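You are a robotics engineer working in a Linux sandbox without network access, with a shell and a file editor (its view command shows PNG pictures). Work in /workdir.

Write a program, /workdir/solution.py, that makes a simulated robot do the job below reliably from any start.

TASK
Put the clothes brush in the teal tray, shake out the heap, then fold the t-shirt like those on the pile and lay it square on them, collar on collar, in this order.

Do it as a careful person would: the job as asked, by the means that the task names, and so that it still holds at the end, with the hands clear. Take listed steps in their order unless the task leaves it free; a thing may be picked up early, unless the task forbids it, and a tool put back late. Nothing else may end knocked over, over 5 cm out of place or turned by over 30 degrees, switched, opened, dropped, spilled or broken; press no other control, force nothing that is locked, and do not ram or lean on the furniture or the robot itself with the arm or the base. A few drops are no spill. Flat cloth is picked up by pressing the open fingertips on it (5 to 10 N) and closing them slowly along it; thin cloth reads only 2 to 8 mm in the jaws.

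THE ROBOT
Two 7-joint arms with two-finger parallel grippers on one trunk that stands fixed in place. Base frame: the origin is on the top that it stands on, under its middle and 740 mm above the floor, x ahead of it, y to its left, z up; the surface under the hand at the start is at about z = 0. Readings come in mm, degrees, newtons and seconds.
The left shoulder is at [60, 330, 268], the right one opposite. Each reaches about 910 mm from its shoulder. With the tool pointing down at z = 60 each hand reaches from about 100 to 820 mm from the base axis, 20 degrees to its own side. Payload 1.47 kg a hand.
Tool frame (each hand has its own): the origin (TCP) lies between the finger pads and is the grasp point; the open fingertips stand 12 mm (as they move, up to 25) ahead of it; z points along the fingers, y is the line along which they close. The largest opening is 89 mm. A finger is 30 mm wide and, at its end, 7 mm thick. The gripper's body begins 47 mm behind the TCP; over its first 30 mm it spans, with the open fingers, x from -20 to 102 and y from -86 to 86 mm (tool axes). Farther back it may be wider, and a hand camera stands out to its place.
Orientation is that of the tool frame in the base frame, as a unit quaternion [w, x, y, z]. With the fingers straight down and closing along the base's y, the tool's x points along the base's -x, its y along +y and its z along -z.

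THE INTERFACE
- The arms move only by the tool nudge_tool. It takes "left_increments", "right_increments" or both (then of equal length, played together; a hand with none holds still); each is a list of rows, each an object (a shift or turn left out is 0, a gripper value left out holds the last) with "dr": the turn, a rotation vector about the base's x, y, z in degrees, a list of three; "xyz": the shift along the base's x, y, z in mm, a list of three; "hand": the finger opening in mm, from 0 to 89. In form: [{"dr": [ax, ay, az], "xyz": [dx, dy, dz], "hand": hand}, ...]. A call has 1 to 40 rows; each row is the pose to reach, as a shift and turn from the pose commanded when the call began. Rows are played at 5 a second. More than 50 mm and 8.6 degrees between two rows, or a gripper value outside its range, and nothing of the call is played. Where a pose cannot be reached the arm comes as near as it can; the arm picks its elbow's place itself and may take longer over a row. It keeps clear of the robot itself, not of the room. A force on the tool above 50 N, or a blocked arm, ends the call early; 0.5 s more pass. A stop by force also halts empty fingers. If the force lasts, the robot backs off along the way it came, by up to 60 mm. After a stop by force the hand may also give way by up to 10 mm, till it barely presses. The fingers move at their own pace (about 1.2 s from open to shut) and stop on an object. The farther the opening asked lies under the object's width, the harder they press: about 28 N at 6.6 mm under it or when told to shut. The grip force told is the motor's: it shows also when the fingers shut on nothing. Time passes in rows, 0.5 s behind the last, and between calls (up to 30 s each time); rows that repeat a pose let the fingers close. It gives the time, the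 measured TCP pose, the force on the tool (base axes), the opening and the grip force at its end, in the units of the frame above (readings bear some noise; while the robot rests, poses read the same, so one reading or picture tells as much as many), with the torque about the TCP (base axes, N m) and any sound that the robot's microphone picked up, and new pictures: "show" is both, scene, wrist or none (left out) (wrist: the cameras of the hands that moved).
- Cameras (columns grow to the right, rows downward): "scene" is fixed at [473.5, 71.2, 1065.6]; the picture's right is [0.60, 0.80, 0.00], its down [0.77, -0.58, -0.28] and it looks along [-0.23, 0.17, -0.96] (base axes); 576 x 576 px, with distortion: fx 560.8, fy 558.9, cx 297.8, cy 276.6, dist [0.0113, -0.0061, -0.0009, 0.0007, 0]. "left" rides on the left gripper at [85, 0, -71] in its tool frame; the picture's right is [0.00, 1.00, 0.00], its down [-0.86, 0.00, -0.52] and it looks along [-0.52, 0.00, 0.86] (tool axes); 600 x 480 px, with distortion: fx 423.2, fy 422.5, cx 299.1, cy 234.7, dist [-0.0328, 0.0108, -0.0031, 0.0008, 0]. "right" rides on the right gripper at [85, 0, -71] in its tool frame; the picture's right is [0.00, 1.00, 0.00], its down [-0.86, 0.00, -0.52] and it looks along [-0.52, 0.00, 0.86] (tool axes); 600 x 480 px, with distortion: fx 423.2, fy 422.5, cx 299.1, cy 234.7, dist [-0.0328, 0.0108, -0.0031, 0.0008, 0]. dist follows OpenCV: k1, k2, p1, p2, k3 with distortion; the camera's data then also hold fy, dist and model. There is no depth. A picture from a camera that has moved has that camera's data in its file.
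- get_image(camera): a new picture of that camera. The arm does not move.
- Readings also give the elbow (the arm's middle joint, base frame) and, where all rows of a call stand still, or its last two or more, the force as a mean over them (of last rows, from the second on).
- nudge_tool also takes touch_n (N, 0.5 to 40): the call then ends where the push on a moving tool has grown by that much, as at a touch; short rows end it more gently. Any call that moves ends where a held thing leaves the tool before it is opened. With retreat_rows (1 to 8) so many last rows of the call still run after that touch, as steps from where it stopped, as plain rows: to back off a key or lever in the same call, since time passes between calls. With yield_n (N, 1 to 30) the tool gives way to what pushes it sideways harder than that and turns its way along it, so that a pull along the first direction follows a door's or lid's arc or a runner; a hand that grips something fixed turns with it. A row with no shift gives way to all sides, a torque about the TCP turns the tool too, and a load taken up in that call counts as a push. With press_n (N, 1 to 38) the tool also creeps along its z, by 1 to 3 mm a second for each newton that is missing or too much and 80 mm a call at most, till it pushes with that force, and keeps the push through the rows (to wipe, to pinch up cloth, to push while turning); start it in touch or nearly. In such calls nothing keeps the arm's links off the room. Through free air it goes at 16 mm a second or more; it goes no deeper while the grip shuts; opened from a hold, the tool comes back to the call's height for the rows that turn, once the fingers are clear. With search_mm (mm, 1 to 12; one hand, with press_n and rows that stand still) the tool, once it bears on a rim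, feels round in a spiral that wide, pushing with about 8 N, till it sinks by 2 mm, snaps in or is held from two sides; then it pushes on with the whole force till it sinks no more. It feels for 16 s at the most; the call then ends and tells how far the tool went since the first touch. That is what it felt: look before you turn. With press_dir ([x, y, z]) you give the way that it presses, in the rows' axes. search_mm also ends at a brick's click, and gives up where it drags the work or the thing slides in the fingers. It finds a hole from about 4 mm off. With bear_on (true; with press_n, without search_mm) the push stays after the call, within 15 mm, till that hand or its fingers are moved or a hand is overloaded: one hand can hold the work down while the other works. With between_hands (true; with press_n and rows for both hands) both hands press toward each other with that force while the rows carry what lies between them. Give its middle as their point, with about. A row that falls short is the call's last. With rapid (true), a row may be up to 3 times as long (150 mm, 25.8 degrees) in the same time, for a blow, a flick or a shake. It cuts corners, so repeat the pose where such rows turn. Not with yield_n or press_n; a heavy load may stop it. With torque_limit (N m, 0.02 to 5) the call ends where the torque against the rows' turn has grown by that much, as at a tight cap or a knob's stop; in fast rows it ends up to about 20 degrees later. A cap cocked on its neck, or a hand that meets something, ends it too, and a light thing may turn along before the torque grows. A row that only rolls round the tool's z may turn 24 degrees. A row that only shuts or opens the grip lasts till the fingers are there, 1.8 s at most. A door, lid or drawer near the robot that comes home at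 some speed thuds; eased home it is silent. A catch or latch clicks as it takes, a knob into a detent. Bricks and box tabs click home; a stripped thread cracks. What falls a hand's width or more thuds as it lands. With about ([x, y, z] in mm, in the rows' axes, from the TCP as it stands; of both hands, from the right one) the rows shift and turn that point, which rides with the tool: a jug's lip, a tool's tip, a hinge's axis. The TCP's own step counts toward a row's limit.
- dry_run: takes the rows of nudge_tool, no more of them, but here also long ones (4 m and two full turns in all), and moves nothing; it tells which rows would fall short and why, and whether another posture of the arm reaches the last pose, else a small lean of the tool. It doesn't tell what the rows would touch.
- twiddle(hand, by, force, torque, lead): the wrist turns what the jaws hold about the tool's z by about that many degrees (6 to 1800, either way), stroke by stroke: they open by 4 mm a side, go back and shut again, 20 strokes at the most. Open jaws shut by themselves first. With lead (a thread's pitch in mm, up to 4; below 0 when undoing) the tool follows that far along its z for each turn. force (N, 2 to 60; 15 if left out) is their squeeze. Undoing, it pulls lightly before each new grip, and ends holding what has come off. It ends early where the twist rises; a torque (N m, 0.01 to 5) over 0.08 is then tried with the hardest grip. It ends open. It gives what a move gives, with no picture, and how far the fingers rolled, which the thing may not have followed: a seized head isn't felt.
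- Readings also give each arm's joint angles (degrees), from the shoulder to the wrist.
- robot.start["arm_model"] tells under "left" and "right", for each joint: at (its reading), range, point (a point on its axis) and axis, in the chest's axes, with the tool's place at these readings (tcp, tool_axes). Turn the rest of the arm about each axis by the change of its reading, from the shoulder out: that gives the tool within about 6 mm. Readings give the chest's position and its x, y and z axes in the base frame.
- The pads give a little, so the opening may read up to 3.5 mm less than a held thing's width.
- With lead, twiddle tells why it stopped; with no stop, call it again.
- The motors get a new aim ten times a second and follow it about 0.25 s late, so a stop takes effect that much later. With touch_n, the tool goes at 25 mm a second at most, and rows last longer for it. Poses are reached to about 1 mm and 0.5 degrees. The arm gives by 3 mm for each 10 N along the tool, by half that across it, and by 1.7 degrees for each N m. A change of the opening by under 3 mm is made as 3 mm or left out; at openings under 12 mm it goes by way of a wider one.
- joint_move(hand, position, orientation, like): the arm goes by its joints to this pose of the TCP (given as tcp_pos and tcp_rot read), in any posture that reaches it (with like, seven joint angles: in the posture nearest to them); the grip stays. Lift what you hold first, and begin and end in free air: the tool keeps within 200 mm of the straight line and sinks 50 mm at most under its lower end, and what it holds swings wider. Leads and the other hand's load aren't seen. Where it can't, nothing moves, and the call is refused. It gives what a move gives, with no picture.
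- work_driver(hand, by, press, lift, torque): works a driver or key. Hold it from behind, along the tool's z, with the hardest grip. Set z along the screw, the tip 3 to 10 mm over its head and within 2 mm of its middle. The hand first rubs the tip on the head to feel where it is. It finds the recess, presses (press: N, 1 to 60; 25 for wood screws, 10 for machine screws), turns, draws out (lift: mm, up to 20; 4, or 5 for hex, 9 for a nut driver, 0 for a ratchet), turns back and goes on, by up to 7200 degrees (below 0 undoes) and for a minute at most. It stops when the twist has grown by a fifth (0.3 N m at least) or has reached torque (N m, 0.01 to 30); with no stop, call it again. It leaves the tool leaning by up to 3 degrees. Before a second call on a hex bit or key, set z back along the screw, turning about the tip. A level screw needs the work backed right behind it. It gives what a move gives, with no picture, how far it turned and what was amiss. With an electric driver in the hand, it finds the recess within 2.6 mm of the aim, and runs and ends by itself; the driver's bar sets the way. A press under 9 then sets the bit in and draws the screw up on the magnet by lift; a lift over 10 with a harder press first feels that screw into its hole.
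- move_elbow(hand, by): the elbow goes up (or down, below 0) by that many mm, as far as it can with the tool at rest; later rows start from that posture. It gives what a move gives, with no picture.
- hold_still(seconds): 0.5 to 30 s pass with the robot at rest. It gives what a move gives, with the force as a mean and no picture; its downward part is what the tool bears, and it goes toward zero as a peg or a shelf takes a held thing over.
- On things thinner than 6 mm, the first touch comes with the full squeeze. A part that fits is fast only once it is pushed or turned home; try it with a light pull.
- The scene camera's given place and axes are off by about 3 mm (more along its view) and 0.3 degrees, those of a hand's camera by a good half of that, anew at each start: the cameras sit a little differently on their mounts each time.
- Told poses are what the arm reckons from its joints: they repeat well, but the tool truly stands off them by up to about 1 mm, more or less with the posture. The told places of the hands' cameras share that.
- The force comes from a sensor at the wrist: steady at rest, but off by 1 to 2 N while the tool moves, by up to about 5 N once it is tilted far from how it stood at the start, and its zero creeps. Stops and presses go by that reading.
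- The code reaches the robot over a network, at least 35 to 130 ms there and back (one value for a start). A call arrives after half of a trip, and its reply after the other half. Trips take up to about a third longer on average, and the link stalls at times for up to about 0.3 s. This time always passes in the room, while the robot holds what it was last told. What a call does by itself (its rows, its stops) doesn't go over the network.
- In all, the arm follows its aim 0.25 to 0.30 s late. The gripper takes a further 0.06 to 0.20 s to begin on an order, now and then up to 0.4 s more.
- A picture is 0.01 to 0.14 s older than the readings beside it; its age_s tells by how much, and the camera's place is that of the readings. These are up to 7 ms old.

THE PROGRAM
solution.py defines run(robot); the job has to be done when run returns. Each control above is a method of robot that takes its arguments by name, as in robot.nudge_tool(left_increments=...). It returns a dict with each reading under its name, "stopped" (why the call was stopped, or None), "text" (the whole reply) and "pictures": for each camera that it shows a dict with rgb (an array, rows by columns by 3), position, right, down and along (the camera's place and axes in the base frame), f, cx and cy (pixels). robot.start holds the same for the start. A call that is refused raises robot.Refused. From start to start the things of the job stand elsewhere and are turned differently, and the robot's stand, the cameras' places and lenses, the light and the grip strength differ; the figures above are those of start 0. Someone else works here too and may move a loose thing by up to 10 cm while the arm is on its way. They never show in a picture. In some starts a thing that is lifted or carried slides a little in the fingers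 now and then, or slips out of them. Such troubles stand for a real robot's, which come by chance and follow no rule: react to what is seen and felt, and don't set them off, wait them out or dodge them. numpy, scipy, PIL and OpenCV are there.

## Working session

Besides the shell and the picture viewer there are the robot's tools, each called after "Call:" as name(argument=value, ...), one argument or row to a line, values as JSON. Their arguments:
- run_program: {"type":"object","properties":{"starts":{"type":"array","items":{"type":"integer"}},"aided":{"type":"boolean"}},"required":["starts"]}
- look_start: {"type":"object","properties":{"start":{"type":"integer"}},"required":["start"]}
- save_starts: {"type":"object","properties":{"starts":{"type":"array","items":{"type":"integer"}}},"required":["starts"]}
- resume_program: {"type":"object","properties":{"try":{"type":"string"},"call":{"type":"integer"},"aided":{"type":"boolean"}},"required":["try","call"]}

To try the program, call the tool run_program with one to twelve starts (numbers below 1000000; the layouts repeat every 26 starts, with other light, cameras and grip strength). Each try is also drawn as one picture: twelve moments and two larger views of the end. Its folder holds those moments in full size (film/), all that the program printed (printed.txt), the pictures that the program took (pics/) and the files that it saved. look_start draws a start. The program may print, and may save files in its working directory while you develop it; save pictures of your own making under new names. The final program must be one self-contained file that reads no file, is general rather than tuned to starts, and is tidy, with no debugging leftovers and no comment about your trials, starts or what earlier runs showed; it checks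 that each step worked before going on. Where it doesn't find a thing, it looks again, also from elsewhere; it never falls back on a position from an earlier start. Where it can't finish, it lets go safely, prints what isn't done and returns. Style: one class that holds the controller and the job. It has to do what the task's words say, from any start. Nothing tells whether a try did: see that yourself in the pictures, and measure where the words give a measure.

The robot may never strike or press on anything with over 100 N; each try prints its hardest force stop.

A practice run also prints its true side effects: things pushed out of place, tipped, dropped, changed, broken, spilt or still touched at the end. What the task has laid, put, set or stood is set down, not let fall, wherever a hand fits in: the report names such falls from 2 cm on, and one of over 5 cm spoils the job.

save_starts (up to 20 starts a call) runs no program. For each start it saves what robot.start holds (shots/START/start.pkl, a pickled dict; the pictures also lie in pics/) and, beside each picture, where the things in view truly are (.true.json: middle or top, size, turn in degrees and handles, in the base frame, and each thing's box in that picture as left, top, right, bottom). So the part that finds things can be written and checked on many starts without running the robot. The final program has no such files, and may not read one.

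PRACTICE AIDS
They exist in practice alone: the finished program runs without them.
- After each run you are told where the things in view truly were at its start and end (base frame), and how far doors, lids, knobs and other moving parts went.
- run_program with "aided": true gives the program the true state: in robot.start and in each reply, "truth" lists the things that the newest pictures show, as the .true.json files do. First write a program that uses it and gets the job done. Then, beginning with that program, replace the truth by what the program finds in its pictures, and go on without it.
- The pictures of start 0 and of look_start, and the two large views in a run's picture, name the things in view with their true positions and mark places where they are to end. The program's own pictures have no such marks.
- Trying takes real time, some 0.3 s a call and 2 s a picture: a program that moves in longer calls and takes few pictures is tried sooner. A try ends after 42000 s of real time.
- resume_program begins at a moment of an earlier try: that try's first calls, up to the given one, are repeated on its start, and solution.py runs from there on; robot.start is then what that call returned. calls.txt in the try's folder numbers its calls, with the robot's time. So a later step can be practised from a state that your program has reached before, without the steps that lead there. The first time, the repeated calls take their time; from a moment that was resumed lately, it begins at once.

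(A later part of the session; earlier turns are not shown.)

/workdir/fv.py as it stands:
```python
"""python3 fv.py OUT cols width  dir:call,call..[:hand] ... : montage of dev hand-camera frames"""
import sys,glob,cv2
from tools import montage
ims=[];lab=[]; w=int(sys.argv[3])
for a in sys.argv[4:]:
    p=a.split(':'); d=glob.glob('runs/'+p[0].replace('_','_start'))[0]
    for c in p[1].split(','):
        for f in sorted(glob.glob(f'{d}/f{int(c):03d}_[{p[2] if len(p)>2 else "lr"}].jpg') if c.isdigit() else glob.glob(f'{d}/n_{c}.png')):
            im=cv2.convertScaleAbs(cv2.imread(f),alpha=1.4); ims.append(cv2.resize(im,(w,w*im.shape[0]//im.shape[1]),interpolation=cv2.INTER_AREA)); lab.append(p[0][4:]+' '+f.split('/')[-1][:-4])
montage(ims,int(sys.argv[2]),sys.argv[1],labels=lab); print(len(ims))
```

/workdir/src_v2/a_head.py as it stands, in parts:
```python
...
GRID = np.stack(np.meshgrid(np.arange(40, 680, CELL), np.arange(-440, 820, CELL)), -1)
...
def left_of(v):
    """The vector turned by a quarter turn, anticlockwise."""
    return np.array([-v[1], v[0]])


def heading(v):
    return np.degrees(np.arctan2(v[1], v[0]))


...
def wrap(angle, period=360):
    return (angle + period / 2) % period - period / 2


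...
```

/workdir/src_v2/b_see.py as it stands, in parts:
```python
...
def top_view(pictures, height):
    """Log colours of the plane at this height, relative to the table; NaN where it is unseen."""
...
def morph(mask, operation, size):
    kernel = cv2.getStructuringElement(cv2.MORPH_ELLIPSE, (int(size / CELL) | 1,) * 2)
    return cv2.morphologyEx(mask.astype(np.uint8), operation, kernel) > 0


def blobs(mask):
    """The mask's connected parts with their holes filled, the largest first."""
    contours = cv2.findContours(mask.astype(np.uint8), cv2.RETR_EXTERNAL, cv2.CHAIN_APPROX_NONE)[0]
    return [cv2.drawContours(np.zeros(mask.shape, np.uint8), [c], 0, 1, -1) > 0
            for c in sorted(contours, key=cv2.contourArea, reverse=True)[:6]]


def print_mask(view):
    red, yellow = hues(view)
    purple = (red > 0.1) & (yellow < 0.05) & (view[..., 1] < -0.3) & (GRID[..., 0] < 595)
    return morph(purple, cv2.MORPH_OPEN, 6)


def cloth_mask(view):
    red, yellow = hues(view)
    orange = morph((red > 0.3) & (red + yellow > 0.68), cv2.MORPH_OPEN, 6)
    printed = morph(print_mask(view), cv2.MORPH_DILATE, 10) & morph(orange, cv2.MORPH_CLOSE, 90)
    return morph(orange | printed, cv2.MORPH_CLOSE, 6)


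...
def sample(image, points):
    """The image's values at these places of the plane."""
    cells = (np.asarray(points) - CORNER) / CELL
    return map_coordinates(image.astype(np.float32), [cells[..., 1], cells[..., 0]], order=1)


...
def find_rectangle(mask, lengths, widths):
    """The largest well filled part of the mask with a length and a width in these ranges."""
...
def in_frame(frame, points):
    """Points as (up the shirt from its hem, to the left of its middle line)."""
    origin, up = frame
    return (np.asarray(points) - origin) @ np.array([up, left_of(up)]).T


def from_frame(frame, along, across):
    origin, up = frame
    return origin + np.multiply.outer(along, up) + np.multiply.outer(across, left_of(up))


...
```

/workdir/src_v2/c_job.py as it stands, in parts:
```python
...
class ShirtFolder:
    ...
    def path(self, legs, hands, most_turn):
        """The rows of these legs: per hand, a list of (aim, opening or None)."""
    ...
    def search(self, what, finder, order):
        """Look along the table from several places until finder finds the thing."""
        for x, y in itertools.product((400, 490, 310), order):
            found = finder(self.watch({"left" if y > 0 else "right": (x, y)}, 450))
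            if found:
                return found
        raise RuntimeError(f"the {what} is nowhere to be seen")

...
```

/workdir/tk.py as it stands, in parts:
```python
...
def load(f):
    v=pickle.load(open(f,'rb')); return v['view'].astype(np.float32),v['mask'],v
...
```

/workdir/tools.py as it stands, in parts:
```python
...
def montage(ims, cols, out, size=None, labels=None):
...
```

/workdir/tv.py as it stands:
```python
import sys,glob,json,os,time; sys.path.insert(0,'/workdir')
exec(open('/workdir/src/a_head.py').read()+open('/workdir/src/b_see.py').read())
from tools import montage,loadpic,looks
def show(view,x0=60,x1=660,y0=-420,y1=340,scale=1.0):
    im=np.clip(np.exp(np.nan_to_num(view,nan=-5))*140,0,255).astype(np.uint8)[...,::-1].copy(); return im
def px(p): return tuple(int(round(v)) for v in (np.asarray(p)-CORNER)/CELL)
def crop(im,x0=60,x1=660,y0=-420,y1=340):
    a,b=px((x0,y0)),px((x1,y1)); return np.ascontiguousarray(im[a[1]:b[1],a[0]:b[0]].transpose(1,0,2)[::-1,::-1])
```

```bash
cd /workdir && python3 sv.py tmp/m.png 7 0.7 'state|tail' runs/009_start{14,15,17,18,8}; for s in 18 8 15; do echo == $s; grep -E 'state|open\?|trouble' runs/009_start$s/log.txt | cut -d'|' -f1; done
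```

```text
29
== 18
#15 30/108 state v01 shoulders 103.0 ([807,19] [-1,0.08]) 
#36 88/2807 state v04 shoulders 20.0 ([128,144] [0.81,-0.59]) 
#36 88/2807 open? 0 (222 194 12) 0.7 
#43 110/3543 state v05 hem -10.0 ([571,17] [-1,-0.05]) 
#43 110/3543 open? 1 (3 7 5) 0.4 
#50 133/4161 state v06 hem 15.0 ([171,1] [1,0]) 
#50 133/4161 open? 0 (3 3 17) 0.0 
#57 156/4709 state v07 hem 18.0 ([168,1] [1,-0.01]) 
#57 156/4709 open? 0 (5 3 16) 0.0 
#65 180/5370 state v08 shoulders 18.0 ([173,0] [1,-0.04]) 
#65 180/5370 open? 0 (5 4 10) 0.0 
== 8
#15 31/116 state v01 side 297.0 ([359,-60] [0.99,0.1]) 
#35 91/3423 state v04 shoulders 137.0 ([351,-189] [-0.28,0.96]) 
#35 91/3423 open? 1 (117 116 129) 2.8 
#55 150/5945 state v07 hem 21.0 ([364,-128] [-0.78,0.63]) 
#55 150/5945 open? 0 (19 192 322) 0.5 
#62 169/6301 state v08 hem -6.0 ([390,203] [0.04,-1]) 
#62 169/6301 open? 0 (5 17 17) 0.0 
#69 192/6618 state v09 shoulders 18.0 ([179,-4] [1,0.03]) 
#69 192/6618 open? 0 (7 5 10) 0.0 
== 15
#15 30/107 state v01 hem 271.0 ([412,-83] [0.87,0.5]) 
#35 88/3739 state v04 shoulders 27.0 ([122,-222] [0.36,0.93]) 
#35 88/3739 open? 0 (250 246 19) 2.0 
#37 94/3766 trouble a move ended early: out of reach 
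#39 99/3788 trouble a move ended early: out of reach 
```

View /workdir/tmp/m.png

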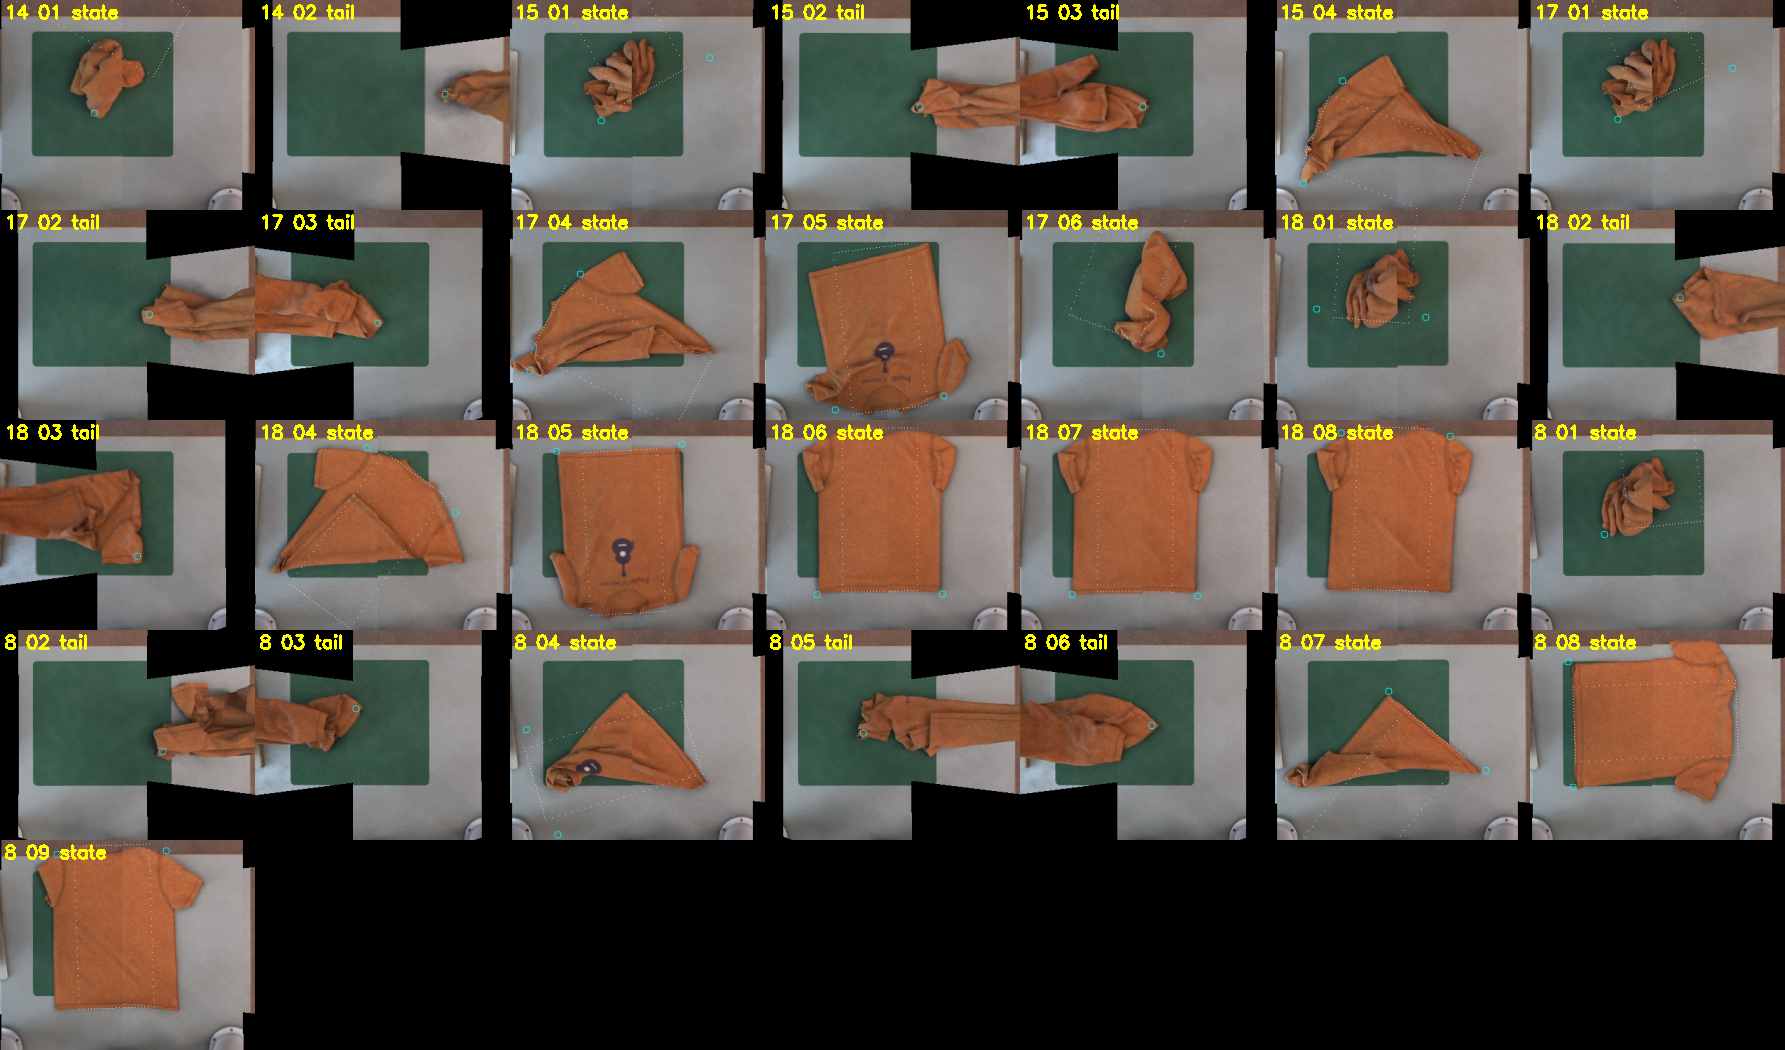

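```bash
cd /workdir && python3 fv.py tmp/m.png 6 310 009_25:49,50,51,53,54,55,57,58,59 009_10:57,58,59,60,61
```

```text
28
```

View /workdir/tmp/m.png

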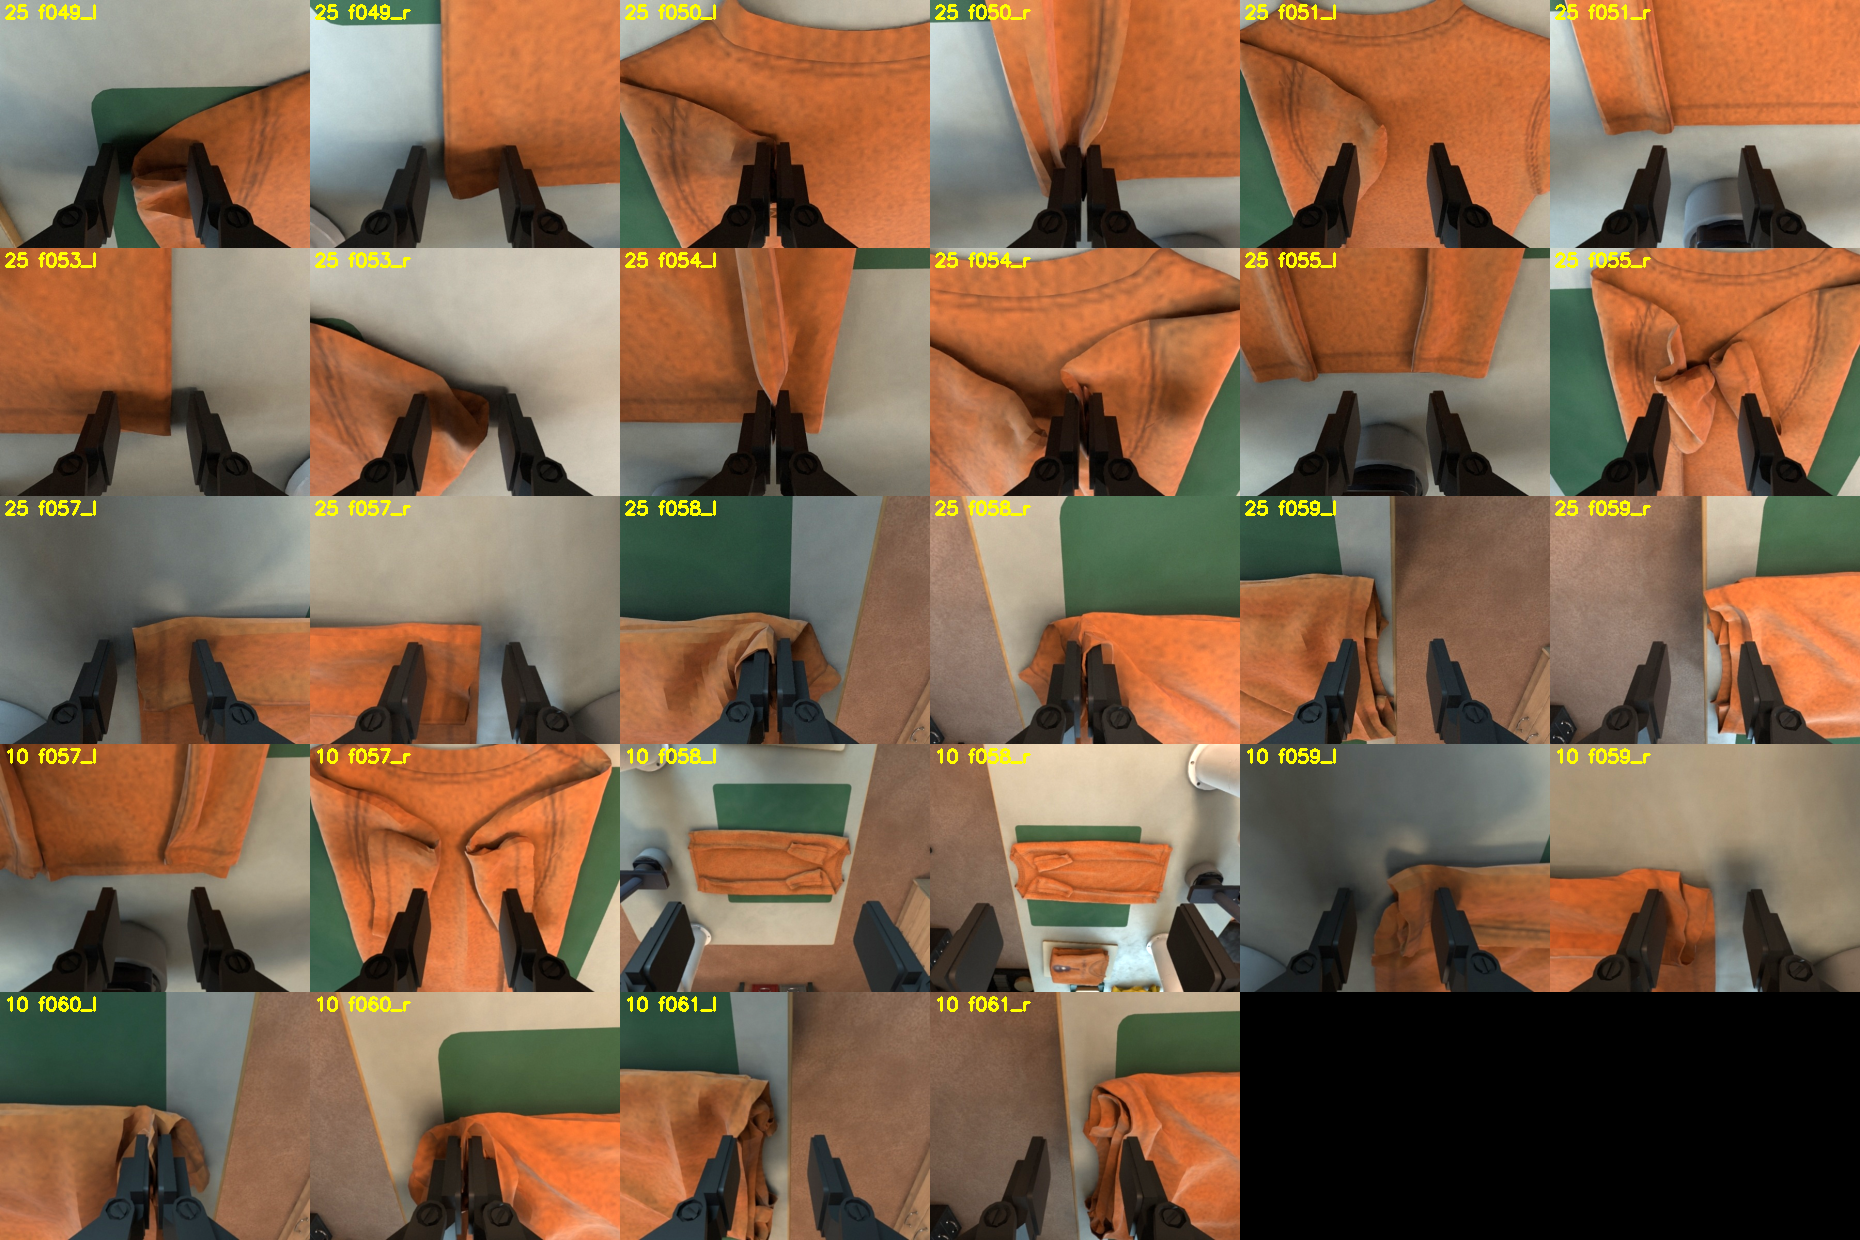

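```bash
cd /workdir && cat > sv2.py <<'E'
"""python3 sv2.py OUT cols scale filter dirs... : closer montage of the folding views"""
from tv import *
import pickle,re
out,cols,scale,flt=sys.argv[1],int(sys.argv[2]),float(sys.argv[3]),sys.argv[4]; ims=[];lab=[]
for d in sys.argv[5:]:
    for f in sorted(glob.glob(d+'/v*.pkl')):
        v=pickle.load(open(f,'rb'))
        if not re.search(flt,v['what']): continue
        im=show(v['view'].astype(np.float32))
        fr=[r for r in v['rest'] if isinstance(r,tuple)][0]
        if v['what'].startswith(('final','pile')): P=[from_frame(fr,a*122,b*107) for a,b in ((1,1),(1,-1),(-1,-1),(-1,1))]
        else: P=[from_frame(fr,a,b*107) for a,b in ((465,1),(465,-1),(0,-1),(0,1))]
        for a,b in zip(P,P[1:]+P[:1]):
            for k in np.linspace(0,1,16): 
                q=px(a+(b-a)*k)
                if 0<=q[0]<im.shape[1]: im[q[1],q[0]]=(255,255,255)
        for p in v['pts']: cv2.circle(im,px(p),3,(255,255,0),1)
        c=np.mean(P,0)
        if v['what'].startswith(('final','pile')): im=crop(im,c[0]-170,c[0]+170,c[1]-160,c[1]+160)
        elif v['what'].startswith('pack'): im=crop(im,c[0]-50,min(c[0]+290,678),c[1]-160,c[1]+160)
        else: im=crop(im,80,660,c[1]-160,c[1]+160)
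        ims.append(cv2.resize(im,None,fx=scale,fy=scale,interpolation=cv2.INTER_AREA if scale<1 else cv2.INTER_CUBIC)); lab.append('%s %s %s'%(d.split('start')[-1],f[-6:-4],v['what'][:4]))
montage(ims,cols,out,labels=lab); print(len(ims))
E
python3 sv2.py tmp/m.png 8 1.3 'side|tuck|pack' runs/009_start{16,18,20,24,8}; for s in 16 18 20 24 8; do echo $s $(head -1 runs/009_start$s/log.txt | cut -d'|' -f1); done
```

```text
15
16 #0 0/0 variant 195 roll 0 54 15
18 #0 0/0 variant 195 roll 0 40 0
20 #0 0/0 variant 150 const 0 54 0
24 #0 0/0 variant 195 roll 0 40 15
8 #0 0/0 variant 195 roll 0 40 0
```

View /workdir/tmp/m.png

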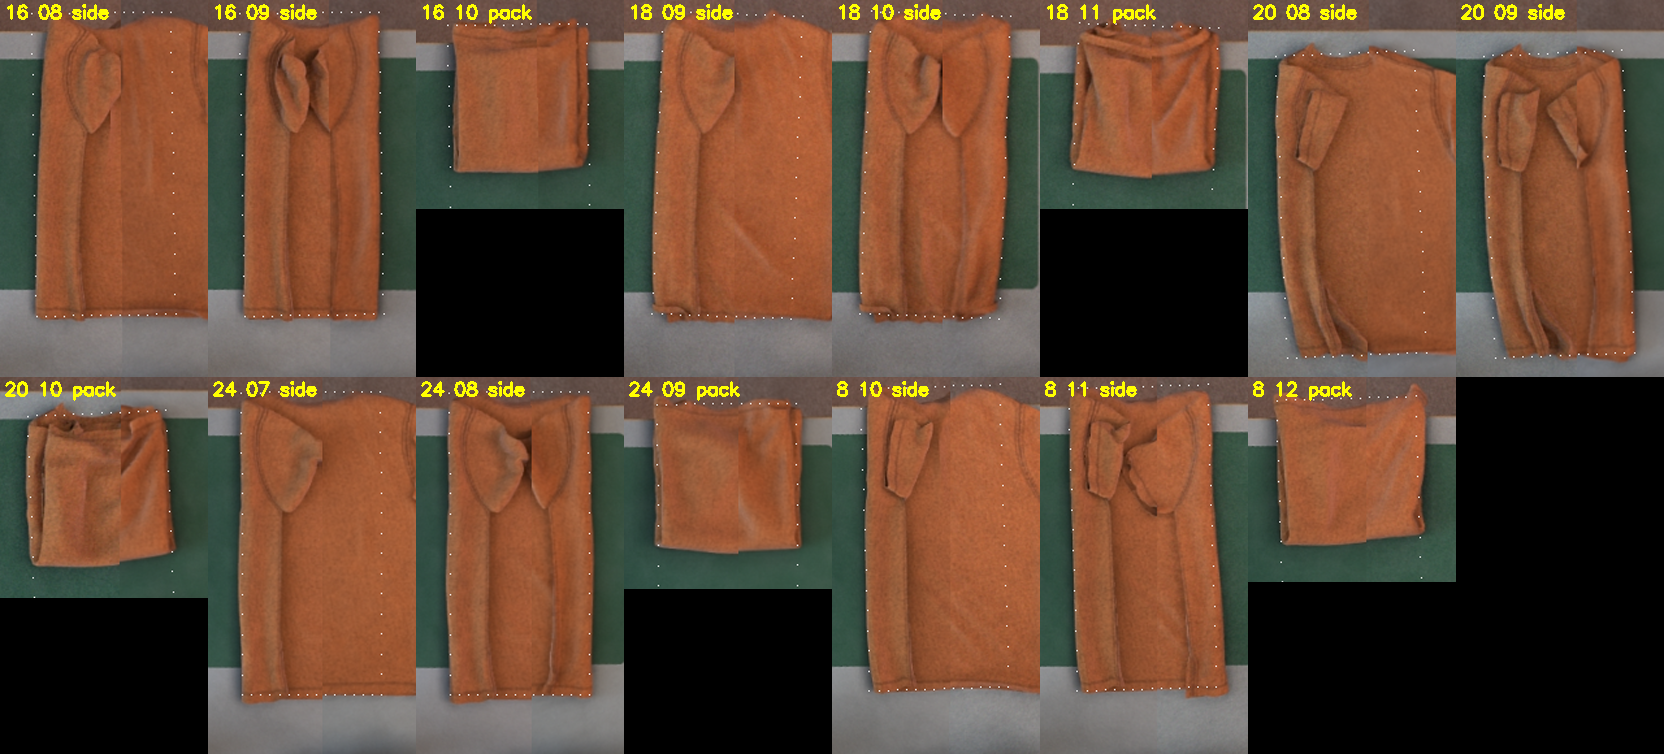

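```bash
cd /workdir && cat > rd.py <<'E'
import re,glob,numpy as np,ast
def calls(d):
    t=open(d+'/text.txt').read(); parts=re.split(r'^# (\d+) ',t,flags=re.M); out={}
    for i in range(1,len(parts),2):
        r={'text':parts[i+1]}
        for m in re.finditer(r'^ ?([a-z_ ]+): ([-\[\d].*)$',parts[i+1],flags=re.M):
            try: r[m[1]]=ast.literal_eval(m[2])
            except Exception: pass
        out[int(parts[i])]=r
    return out
SH={'left':np.array([60,330,268.]),'right':np.array([60,-330,268.])}
def swivel(r,h):
    p=np.array(r[h+'_tcp_pos'])-SH[h]; e=np.array(r[h+'_elbow'])-SH[h]
    n=np.array([-p[1],p[0],0]); n/=np.linalg.norm(n); return e@n
E
python3 - <<'E'
import sys; sys.path.insert(0,'/workdir')
from rd import *
for d in sorted(glob.glob('/workdir/runs/009_start*')):
    c=calls(d)
    for h in ('left','right'):
        s=[swivel(r,h) for n,r in c.items() if h+'_elbow' in r]
        lk=[(round(swivel(r,h)),round(r[h+'_joint angles'][2])) for n,r in c.items() if h+'_elbow' in r and abs(r[h+'_tcp_pos'][2]-514)<3 and abs(r[h+'_tcp_pos'][0]-370)<3]
        print(d[-2:],h[0],'range',round(min(s)),round(max(s)),'looks',' '.join('%d/%d'%x for x in lk[:9]))
E
sed -n 1,60p kin.py; cat tk.py | head -60
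```

```text
10 l range -89 143 looks -41/18 -41/18 -41/18 -21/10 -7/3 41/-18 68/-28 60/-25 16/-7
10 r range -72 143 looks 15/6 15/6 15/6 15/6 15/6 15/6 15/6 15/6 15/6
12 l range -95 116 looks -27/12 -27/12 -27/12 7/-3 43/-19 14/-6 42/-18
12 r range -41 129 looks 16/7 16/7 16/7 16/7 16/7 16/7 16/7 16/7 16/7
14 l range -176 57 looks -122/39 -122/39 -122/39
14 r range -52 5 looks 5/2 5/2 5/2 5/2 5/2 5/2 5/2 5/2 5/2
15 l range -123 163 looks -84/31 -84/31 -84/31 -15/7
15 r range -171 26 looks 7/3 7/3 7/3 7/3 7/3 7/3 7/3 7/3 7/3
16 l range -91 76 looks -20/9 -20/9 -20/9 -10/5 34/-16 1/-1 19/-9 42/-18 31/-14
16 r range -89 118 looks 7/3 7/3 7/3 8/3 7/3 7/3 7/3 7/3 7/3
17 l range -88 83 looks -49/22 -49/22 -49/21 -21/9 -4/2 31/-14
17 r range -77 89 looks 24/10 24/10 24/10 24/10 24/10 24/10 24/10 24/10 24/10
18 l range -293 116 looks -41/18 -41/18 -41/18 -25/12 34/-15 -2/1 13/-6 -184/-142 -115/-142
18 r range -242 115 looks 9/4 9/4 9/4 9/4 9/4 9/4 9/4 9/4 9/4
19 l range -28 14 looks 
19 r range -30 5 looks 4/2 4/2 4/2 4/2 4/2 4/2 4/2 4/2 4/2
20 l range -89 266 looks -20/9 -19/9 -19/9 -6/3 -44/20 56/156 52/158 85/148 108/143
20 r range -106 89 looks 11/5 11/5 11/5 11/5 11/5 11/5 11/5 11/5 11/5
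24 l range -91 87 looks -33/15 -33/15 -33/15 -24/11 30/-14 -5/2 14/-7 7/-3 -39/18
24 r range -80 146 looks 4/2 4/2 4/2 4/2 4/2 4/2 4/2 4/2 4/2
25 l range -109 71 looks -66/27 -66/26 -66/26 -32/15 35/-16 3/-1 27/-12 17/-8 -30/13
25 r range -59 128 looks 7/3 7/3 7/3 7/3 7/3 7/3 7/3 7/3 7/3
t8 l range -93 100 looks -56/24 -56/24 -56/24 -12/5 -12/5 -11/5 3/-1 -26/12 11/-5
t8 r range -78 169 looks 15/6 15/6 15/6 15/6 15/6 15/7 15/7 15/7 15/7
"""offline arm model (development only)"""
import numpy as np, pickle
from scipy.spatial.transform import Rotation as Rot
def rv(a,t):
    K=np.array([[0,-a[2],a[1]],[a[2],0,-a[0]],[-a[1],a[0],0]]); return np.eye(3)+np.sin(t)*K+(1-np.cos(t))*K@K
class Arm:
    def __init__(s,m):
        s.at=np.radians(m['at']); s.lo,s.hi=np.radians(m['range']).T; s.P=np.array(m['point'])+[0,0,268]
        s.A=np.array(m['axis']); s.A/=np.linalg.norm(s.A,axis=1)[:,None]; s.tcp=np.array(m['tcp'])+[0,0,268]; s.R0=Rot.from_matrix(np.array(m['tool_axes']).T).as_matrix(); s.q=s.at.copy()
    def fk(s,q):
        R=np.eye(3); t=np.zeros(3); ps=[];ax=[]
        for i in range(7):
            ps.append(R@s.P[i]+t); ax.append(R@s.A[i]); M=rv(s.A[i],q[i]-s.at[i]); t=t+R@(s.P[i]-M@s.P[i]); R=R@M
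        return R@s.tcp+t,R@s.R0,np.array(ps),np.array(ax)
    def ik(s,p,R,it=30):
        q=s.q.copy()
        for k in range(it):
            x,M,ps,ax=s.fk(q); e=np.r_[p-x,200*Rot.from_matrix(R@M.T).as_rotvec()]
            if np.linalg.norm(e)<0.3 and k>1: break
            J=np.r_[np.cross(ax,x-ps).T,200*ax.T]; Ji=J.T@np.linalg.inv(J@J.T+25*np.eye(6))
            n=np.zeros(7); n[2]=-0.3*q[2]
            dq=Ji@e+(np.eye(7)-Ji@J)@n*(k<4); dq*=min(1,0.3/(np.abs(dq).max()+1e-9)); q=np.clip(q+dq,s.lo,s.hi)
        s.q=q; x,M,ps,ax=s.fk(q); s.pts=np.r_[ps[[1,3,5,6]],[x-47*M[:,2]],[x]]; s.cam=x+M@[85,0,-71]
        return x,M,np.linalg.norm(p-x),np.degrees(Rot.from_matrix(R@M.T).magnitude())
def gap(a,b):
    def smp(arm):
        P=[];r=[]
        for i,rad in enumerate([65,55,50,50,22]):
            for t in np.linspace(0,1,7): P.append(arm.pts[i]*(1-t)+arm.pts[i+1]*t); r.append(rad)
        P.append(arm.cam); r.append(25); return np.array(P),np.array(r)
    A,ra=smp(a);B,rb=smp(b); return (np.linalg.norm(A[:,None]-B[None],axis=2)-ra[:,None]-rb[None]).min()
"""kinematic check of the cloth moves on saved real views"""
import sys,glob,pickle,json; sys.path.insert(0,'/workdir')
src=''.join(open('/workdir/src/'+f).read() for f in ('a_head.py','b_see.py','c_job.py')); exec(src)
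from fake import Fake
class F(Fake):
    def reply(s,cams=()):
        r=super().reply(cams)
        d=s.now['left'][0]-s.now['right'][0]; n=np.linalg.norm(d)
        for h in s.arm: r[h+'_force']=(np.array([0,0,5.*(s.now[h][0][2]<30)])+(d/n*(-1 if h=='left' else 1)*(n>s.taut)*3)).tolist()
        return r
def job(n):
    f=F(n); f.taut=1e9; j=ShirtFolder(f); j.edge=608
    t=([t for t in f.start['truth'] if t['name'].startswith('folded')]+[dict(centre=[345,431],yaw=85)])[0]; a=direction(t['yaw']-90); a=a*np.sign(a[0])
    j.pile=dict(middle=np.array(t['centre'][:2]),axis=a,length=244,width=215)
    j.watch({'left':(370,260),'right':(370,-300)}); return f,j
def load(f):
    v=pickle.load(open(f,'rb')); return v['view'].astype(np.float32),v['mask'],v
if sys.argv[1]=='regrasp':
  for d in sys.argv[2:]:
    for fn in sorted(glob.glob(d+'/v*.pkl'))[1:]:
        view,mask,v=load(fn)
        if v['what']!='state': continue
        f,j=job(0); frame=match_shirt(view,mask)
        E=[e for e in clear_edges(mask,frame) if j.assignments(e[2])]
        if not E: print(fn,'none'); continue
        doubt,name,ends=min(E,key=lambda e:e[0]); f.taut=np.linalg.norm(ends[0]-ends[1])-30; t=f.t
        try: r=j.regrasp(view,mask,frame,name,ends); j.watch({'left':(370,260),'right':(370,-300)})
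        except RuntimeError as e: r=e
        print(fn[5:],name,round(doubt),r,round(f.t-t))
else:
  view,mask,v=load('runs/008_start6/v06.pkl'); frame=match_shirt(view,mask); strip=load('runs/008_start6/v08.pkl'); pk=load('runs/008_start6/v09.pkl')
  for n in range(int(sys.argv[2]),26,int(sys.argv[3])):
    for hem,mode,byfold,lean,dy in ((0,"roll",0,15,0),(20,"roll",0,0,-12),(20,"roll",0,0,8),(0,'const',0,0,0),(0,'roll',1,0,0)):
        print(n,hem,mode,byfold,lean,dy,flush=True)
        f,j=job(n); j.SCOOP,j.BY_FOLD,j.LAY_LEAN=mode,byfold,lean; sh=lambda m:np.roll(m,(dy,hem),(0,1)); fr=(frame[0]+[2*hem,2*dy],frame[1])
        def look(m):
            def g(): j.watch({'left':(370,260),'right':(370,-300)}); return view,sh(m)
            return g
        try:
            if n<3: j.look=look(strip[1]); j.fold_in_half(j.fold_sides(sh(mask),fr),fr)
            j.look=look(pk[1]&(GRID[...,0]<600)); j.search=lambda *a:(j.watch({'left':(400,545)},450),j.pile)[1]; j.stack(fr)
        except RuntimeError as e: print('   ',e)
```

```bash
cd /workdir && grep -rl "in reach" runs --include=*.txt | head; grep -rh -A3 "in reach" runs --include=*.txt | cut -c1-400 | head -20; python3 -c "
import pickle
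s=pickle.load(open('shots/0/start.pkl','rb')); print(s['arm_model']['left']['range'])"; cat fake.py; cat tm.py; wc -l mock.py
```

```text
runs/007_start3/log.txt
-180 0 (140, 160) every row is in reach ['stopped', 'every row is in reach', 'pictures']
-180 0 (170, 170) every row is in reach 
-180 0 (150, 100) every row is in reach 
-180 0 (150, 50) every row is in reach 
-180 0 (250, 277) every row is in reach 
-180 15 (140, 160) every row is in reach 
-180 15 (170, 170) every row is in reach 
-180 15 (150, 100) left hand would fall short: row 1 (row 1: the arm would meet the other arm; short by 6.0 mm and 0.0 degrees; another posture of the arm reaches the last pose) 
-180 15 (150, 50) left hand would fall short: row 1 (row 1: the arm would meet the other arm; short by 57.0 mm and 3.0 degrees; another posture of the arm reaches the last pose)
right hand would fall short: row 1 (row 1: the arm would meet the other arm; short by 57.0 mm and 3.0 degrees; another posture of the arm reaches the last pose) 
-180 15 (250, 277) every row is in reach 
-90 0 (140, 160) left hand would fall short: row 1 (row 1: joint 4, 7 at its end (1 is at the shoulder); short by 13.0 mm and 5.0 degrees; another posture of the arm reaches the last pose)
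right hand would fall short: row 1 (row 1: joint 4, 7 at its end (1 is at the shoulder); short by 13.0 mm and 5.0 degrees; another posture of the arm reaches the last pose) 
-90 0 (170, 170) every row is in reach 
-90 0 (150, 100) every row is in reach 
-90 0 (150, 50) every row is in reach 
-90 0 (250, 277) every row is in reach 
-90 15 (140, 160) every row is in reach 
-90 15 (170, 170) every row is in reach 
-90 15 (150, 100) right hand would fall short: row 1 (row 1: the arm would meet the other arm; short by 5.0 mm and 2.0 degrees; another posture of the arm reaches the last pose) 
[[-175.0, 175.0], [-116.0, 118.0], [-175.0, 175.0], [-3.0, 181.0], [-175.0, 175.0], [-95.0, 178.0], [-175.0, 175.0]]
"""kinematic stand-in for the robot: checks rows, reach and arm gaps (development only)"""
import numpy as np, pickle, json
from scipy.spatial.transform import Rotation as Rot
from kin import Arm, gap
class Fake:
    class Refused(Exception): pass
    def __init__(s,n=0,verbose=True):
        s.start=pickle.load(open(f'/workdir/shots/{n}/start.pkl','rb')); s.start['truth']=sum([json.load(open(f'/workdir/shots/{n}/pics/000_{c}.true.json'))['things'] for c in ('scene','left','right')],[])
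        s.arm={h:Arm(s.start['arm_model'][h]) for h in ('left','right')}; s.t=0; s.o={h:89. for h in s.arm}; s.n=0; s.verbose=verbose
        s.cmd={h:(np.array(s.start[h+'_tcp_pos']),np.diag([-1.,1,-1])) for h in s.arm}; s.now=dict(s.cmd)
        for h in s.arm: s.arm[h].ik(*s.cmd[h])
    def picture(s,c): return s.start['pictures']['scene']
    def step(s,dt): pass
    def reply(s,cams=()):
        r=dict(s.start); r['t']=s.t; r['pictures']={c:s.picture(c) for c in cams}; r['text']=getattr(s,'text','')
        for h in s.arm:
            p,R=s.now[h]; x,y,z,w=Rot.from_matrix(R).as_quat(); r[h+'_tcp_pos']=p.tolist(); r[h+'_tcp_rot']=[w,x,y,z]; r[h+'_opening']=max(s.o[h],3.5); r[h+'_joint angles']=np.degrees(s.arm[h].q).tolist()
        return r
    def get_image(s,camera): s.t+=.1; s.n+=1; return s.reply([camera])
    def hold_still(s,seconds): s.t+=seconds; s.n+=1; return s.reply()
    def nudge_tool(s,left_increments=None,right_increments=None,show=None,rapid=False,**kw):
        rows={h:r for h,r in (('left',left_increments),('right',right_increments)) if r}; s.n+=1; json.dumps(rows)
        n=len(next(iter(rows.values()))); assert 1<=n<=40 and all(len(r)==n for r in rows.values()); c0=dict(s.cmd); k=3 if rapid else 1; g=1e9
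        for i in range(n):
            dt=.2; short=False
            for h,r in rows.items():
                p=c0[h][0]+r[i].get('xyz',[0,0,0]); R=Rot.from_rotvec(r[i].get('dr',[0,0,0]),degrees=True).as_matrix()@c0[h][1]
                d=np.linalg.norm(p-s.cmd[h][0]); a=np.degrees(Rot.from_matrix(R@s.cmd[h][1].T).magnitude())
                assert d<=50*k and a<=8.6*k,(s.n,i,h,d,a)
                s.cmd[h]=(p,R); x,M,e,ea=s.arm[h].ik(p,R); s.now[h]=(x,M)
                if 'hand' in r[i]:
                    assert 0<=r[i]['hand']<=89
                    if d<.01 and a<.01: dt=max(dt,1.8 if r[i]['hand']==0 else .4+abs(r[i]['hand']-s.o[h])/74)
                    s.o[h]=r[i]['hand']
                if e>3 or ea>2: print('  call',s.n,'row',i,h,'SHORT',p.round(),round(e),round(ea),np.degrees(s.arm[h].q).round()); short=True; s.cmd[h]=(x,M)
            g=min(g,gap(s.arm['left'],s.arm['right'])); s.t+=dt; s.step(dt)
            if short: break
        s.text='hand out of reach, approached as far as the arm can: row %d'%(i+1) if short else ''
        if g<15 and s.verbose: print('  call',s.n,'arm gap',round(g))
        s.t+=.6; s.step(.6)
        return s.reply({None:[],'none':[],'both':['scene',*rows],'scene':['scene'],'wrist':list(rows)}[show])
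import sys,os,runpy,glob,pickle; sys.path.insert(0,'/workdir')
from mock import Mock
import numpy as np
n=int(sys.argv[1]); d=f'/workdir/tmp/mock_start{n}'; os.makedirs(d,exist_ok=True); os.chdir(d); os.system('rm -f v*.pkl text.txt')
f=Mock(n,int(sys.argv[2]),flat=(1 if len(sys.argv)>3 else None))
runpy.run_path('/workdir/solution.py')['run'](f); print('robot time',f.t)
97 mock.py
```

```bash
cd /workdir && cat > t7.py <<'E'
from tv import *
import pickle
ims=[];lab=[]
def see_pile(p,height=42):
    mask = morph(cloth_mask(top_view([p], height)) & (GRID[..., 1] > 230), cv2.MORPH_OPEN, 30)
    pile = find_rectangle(mask, (205, 290), (185, 260))
    if abs(pile["axis"][1]) > abs(pile["axis"][0]): pile.update(axis=left_of(pile["axis"]), length=pile["width"], width=pile["length"])
    pile["axis"] = pile["axis"] * np.sign(pile["axis"][0]); return pile
def local(view,fr):
    a,b=np.meshgrid(np.arange(160,-160,-1.),np.arange(150,-150,-1.),indexing='ij'); P=from_frame(fr,a,b)
    im=np.dstack([sample(np.nan_to_num(view[...,k],nan=-5),P) for k in range(3)]); im=np.clip(np.exp(im)*170,0,255).astype(np.uint8)[...,::-1].copy()
    for s in (1,-1): im[160+s*122,::6]=255; im[::6,150+s*107]=255
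    return im
for s in (25,10,16,18,20,24,8):
    d=f'runs/009_start{s}'; fs=[f for f in sorted(glob.glob(d+'/pics/*_left.png'))]
    ps=[p for p in map(loadpic,fs[-30:]) if abs(p['position'][1]-630)<6 and p['position'][2]>500]
    pile=see_pile(ps[-2]); fr=(pile['middle'],pile['axis'])
    for p,h in ((ps[-2],50),(ps[-1],68)):
        v=top_view([p],h); m=blobs(morph(cloth_mask(v)&(GRID[...,1]>230),cv2.MORPH_OPEN,8))[0]; pm=blobs(print_mask(v)&m)[0]
        c=in_frame(fr,GRID[pm]); u=np.linalg.svd(c-c.mean(0),full_matrices=False)[2][0]; o=in_frame(fr,GRID[m])
        print(s,h,'print',c.mean(0).round(),pm.sum(),round(wrap(heading(u),180)),'ext',o.min(0).round(),o.max(0).round(),round(pile['length']),round(pile['width']))
        if h>60 or s==25: ims.append(local(v,fr)); lab.append(str(s))
montage(ims,4,'tmp/m.png',labels=lab)
E
python3 t7.py
```

```text
25 50 print [69. -4.] 672 0 ext [-114.  -97.] [114. 103.] 234 204
25 68 print [68. -4.] 840 3 ext [-110. -103.] [128. 115.] 234 204
10 50 print [69. -2.] 668 3 ext [-114.  -98.] [114. 104.] 233 206
10 68 print [46. -3.] 779 -5 ext [-114. -114.] [121. 117.] 233 206
16 50 print [70.  0.] 652 3 ext [-116.  -98.] [113. 104.] 231 208
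16 68 print [86.  1.] 847 3 ext [-111. -106.] [131. 112.] 231 208
18 50 print [70. -0.] 644 4 ext [-115.  -98.] [113. 104.] 233 208
18 68 print [83. -3.] 847 6 ext [-112. -109.] [128. 113.] 233 208
20 50 print [69. -0.] 693 3 ext [-116.  -99.] [116. 105.] 236 209
20 68 print [74. -8.] 895 -9 ext [-110. -118.] [136. 123.] 236 209
24 50 print [70. -1.] 673 3 ext [-115.  -99.] [114. 104.] 234 208
24 68 print [88. -1.] 854 3 ext [-112. -112.] [131. 120.] 234 208
8 50 print [69. -1.] 653 3 ext [-116.  -99.] [114. 105.] 234 209
8 68 print [93.  1.] 689 -8 ext [-111. -115.] [128. 118.] 234 209
```

View /workdir/tmp/m.png

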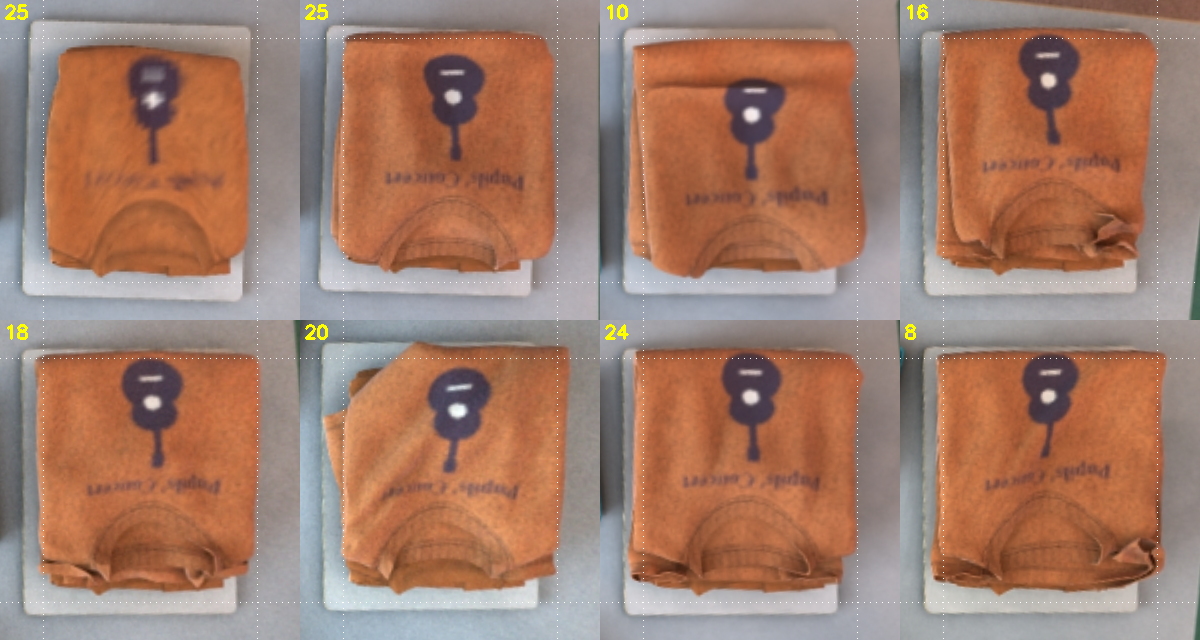

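```bash
cd /workdir && python3 fv.py tmp/m.png 6 310 009_25:62,63,64,65,66,72:l 009_25:62,63,64,65,66,72:r 009_10:64,65,66,67,68,74:l 009_10:64,65,66,67,68,74:r; sed -n '/plan/,$p' runs/009_start10/log.txt | cut -c1-140
```

```text
24
#63 170/5027 plan 248.3 [470,472] 280.3 -4.0 84.4 608.0 46 | l [370,259,490] o88.4 Fz0.0 r [370,-300,490] o88.9 Fz0.0
#64 173/5078 pressed | l [385,73,4] o46.4 Fz5.2 r [380,-96,3] o46.4 Fz4.7
#65 174/5134 half | l [389,72,6] o34.3 Fz6.2 r [385,-95,5] o34.1 Fz5.3
#66 176/5250 scooped | l [404,72,9] o8.8 Fz5.7 r [399,-95,8] o8.8 Fz4.8
#67 177/5319 raised | l [419,73,50] o7.9 Fz0.0 r [414,-97,51] o8.4 Fz0.1
#68 179/5451 lifted | l [593,69,266] o7.9 Fz-0.5 r [589,-101,266] o7.9 Fz-0.4
#71 184/5663 above | l [263,535,286] o7.9 Fz-0.2 r [252,366,285] o7.9 Fz-0.6
#74 188/5878 down | l [473,522,65] o8.4 Fz3.1 r [461,353,66] o8.4 Fz2.1
#79 194/5992 final v10 ([393,441] [1,-0.07]) | l [400,546,450] o88.9 Fz0.0 r [370,-100,350] o88.9 Fz-0.3
```

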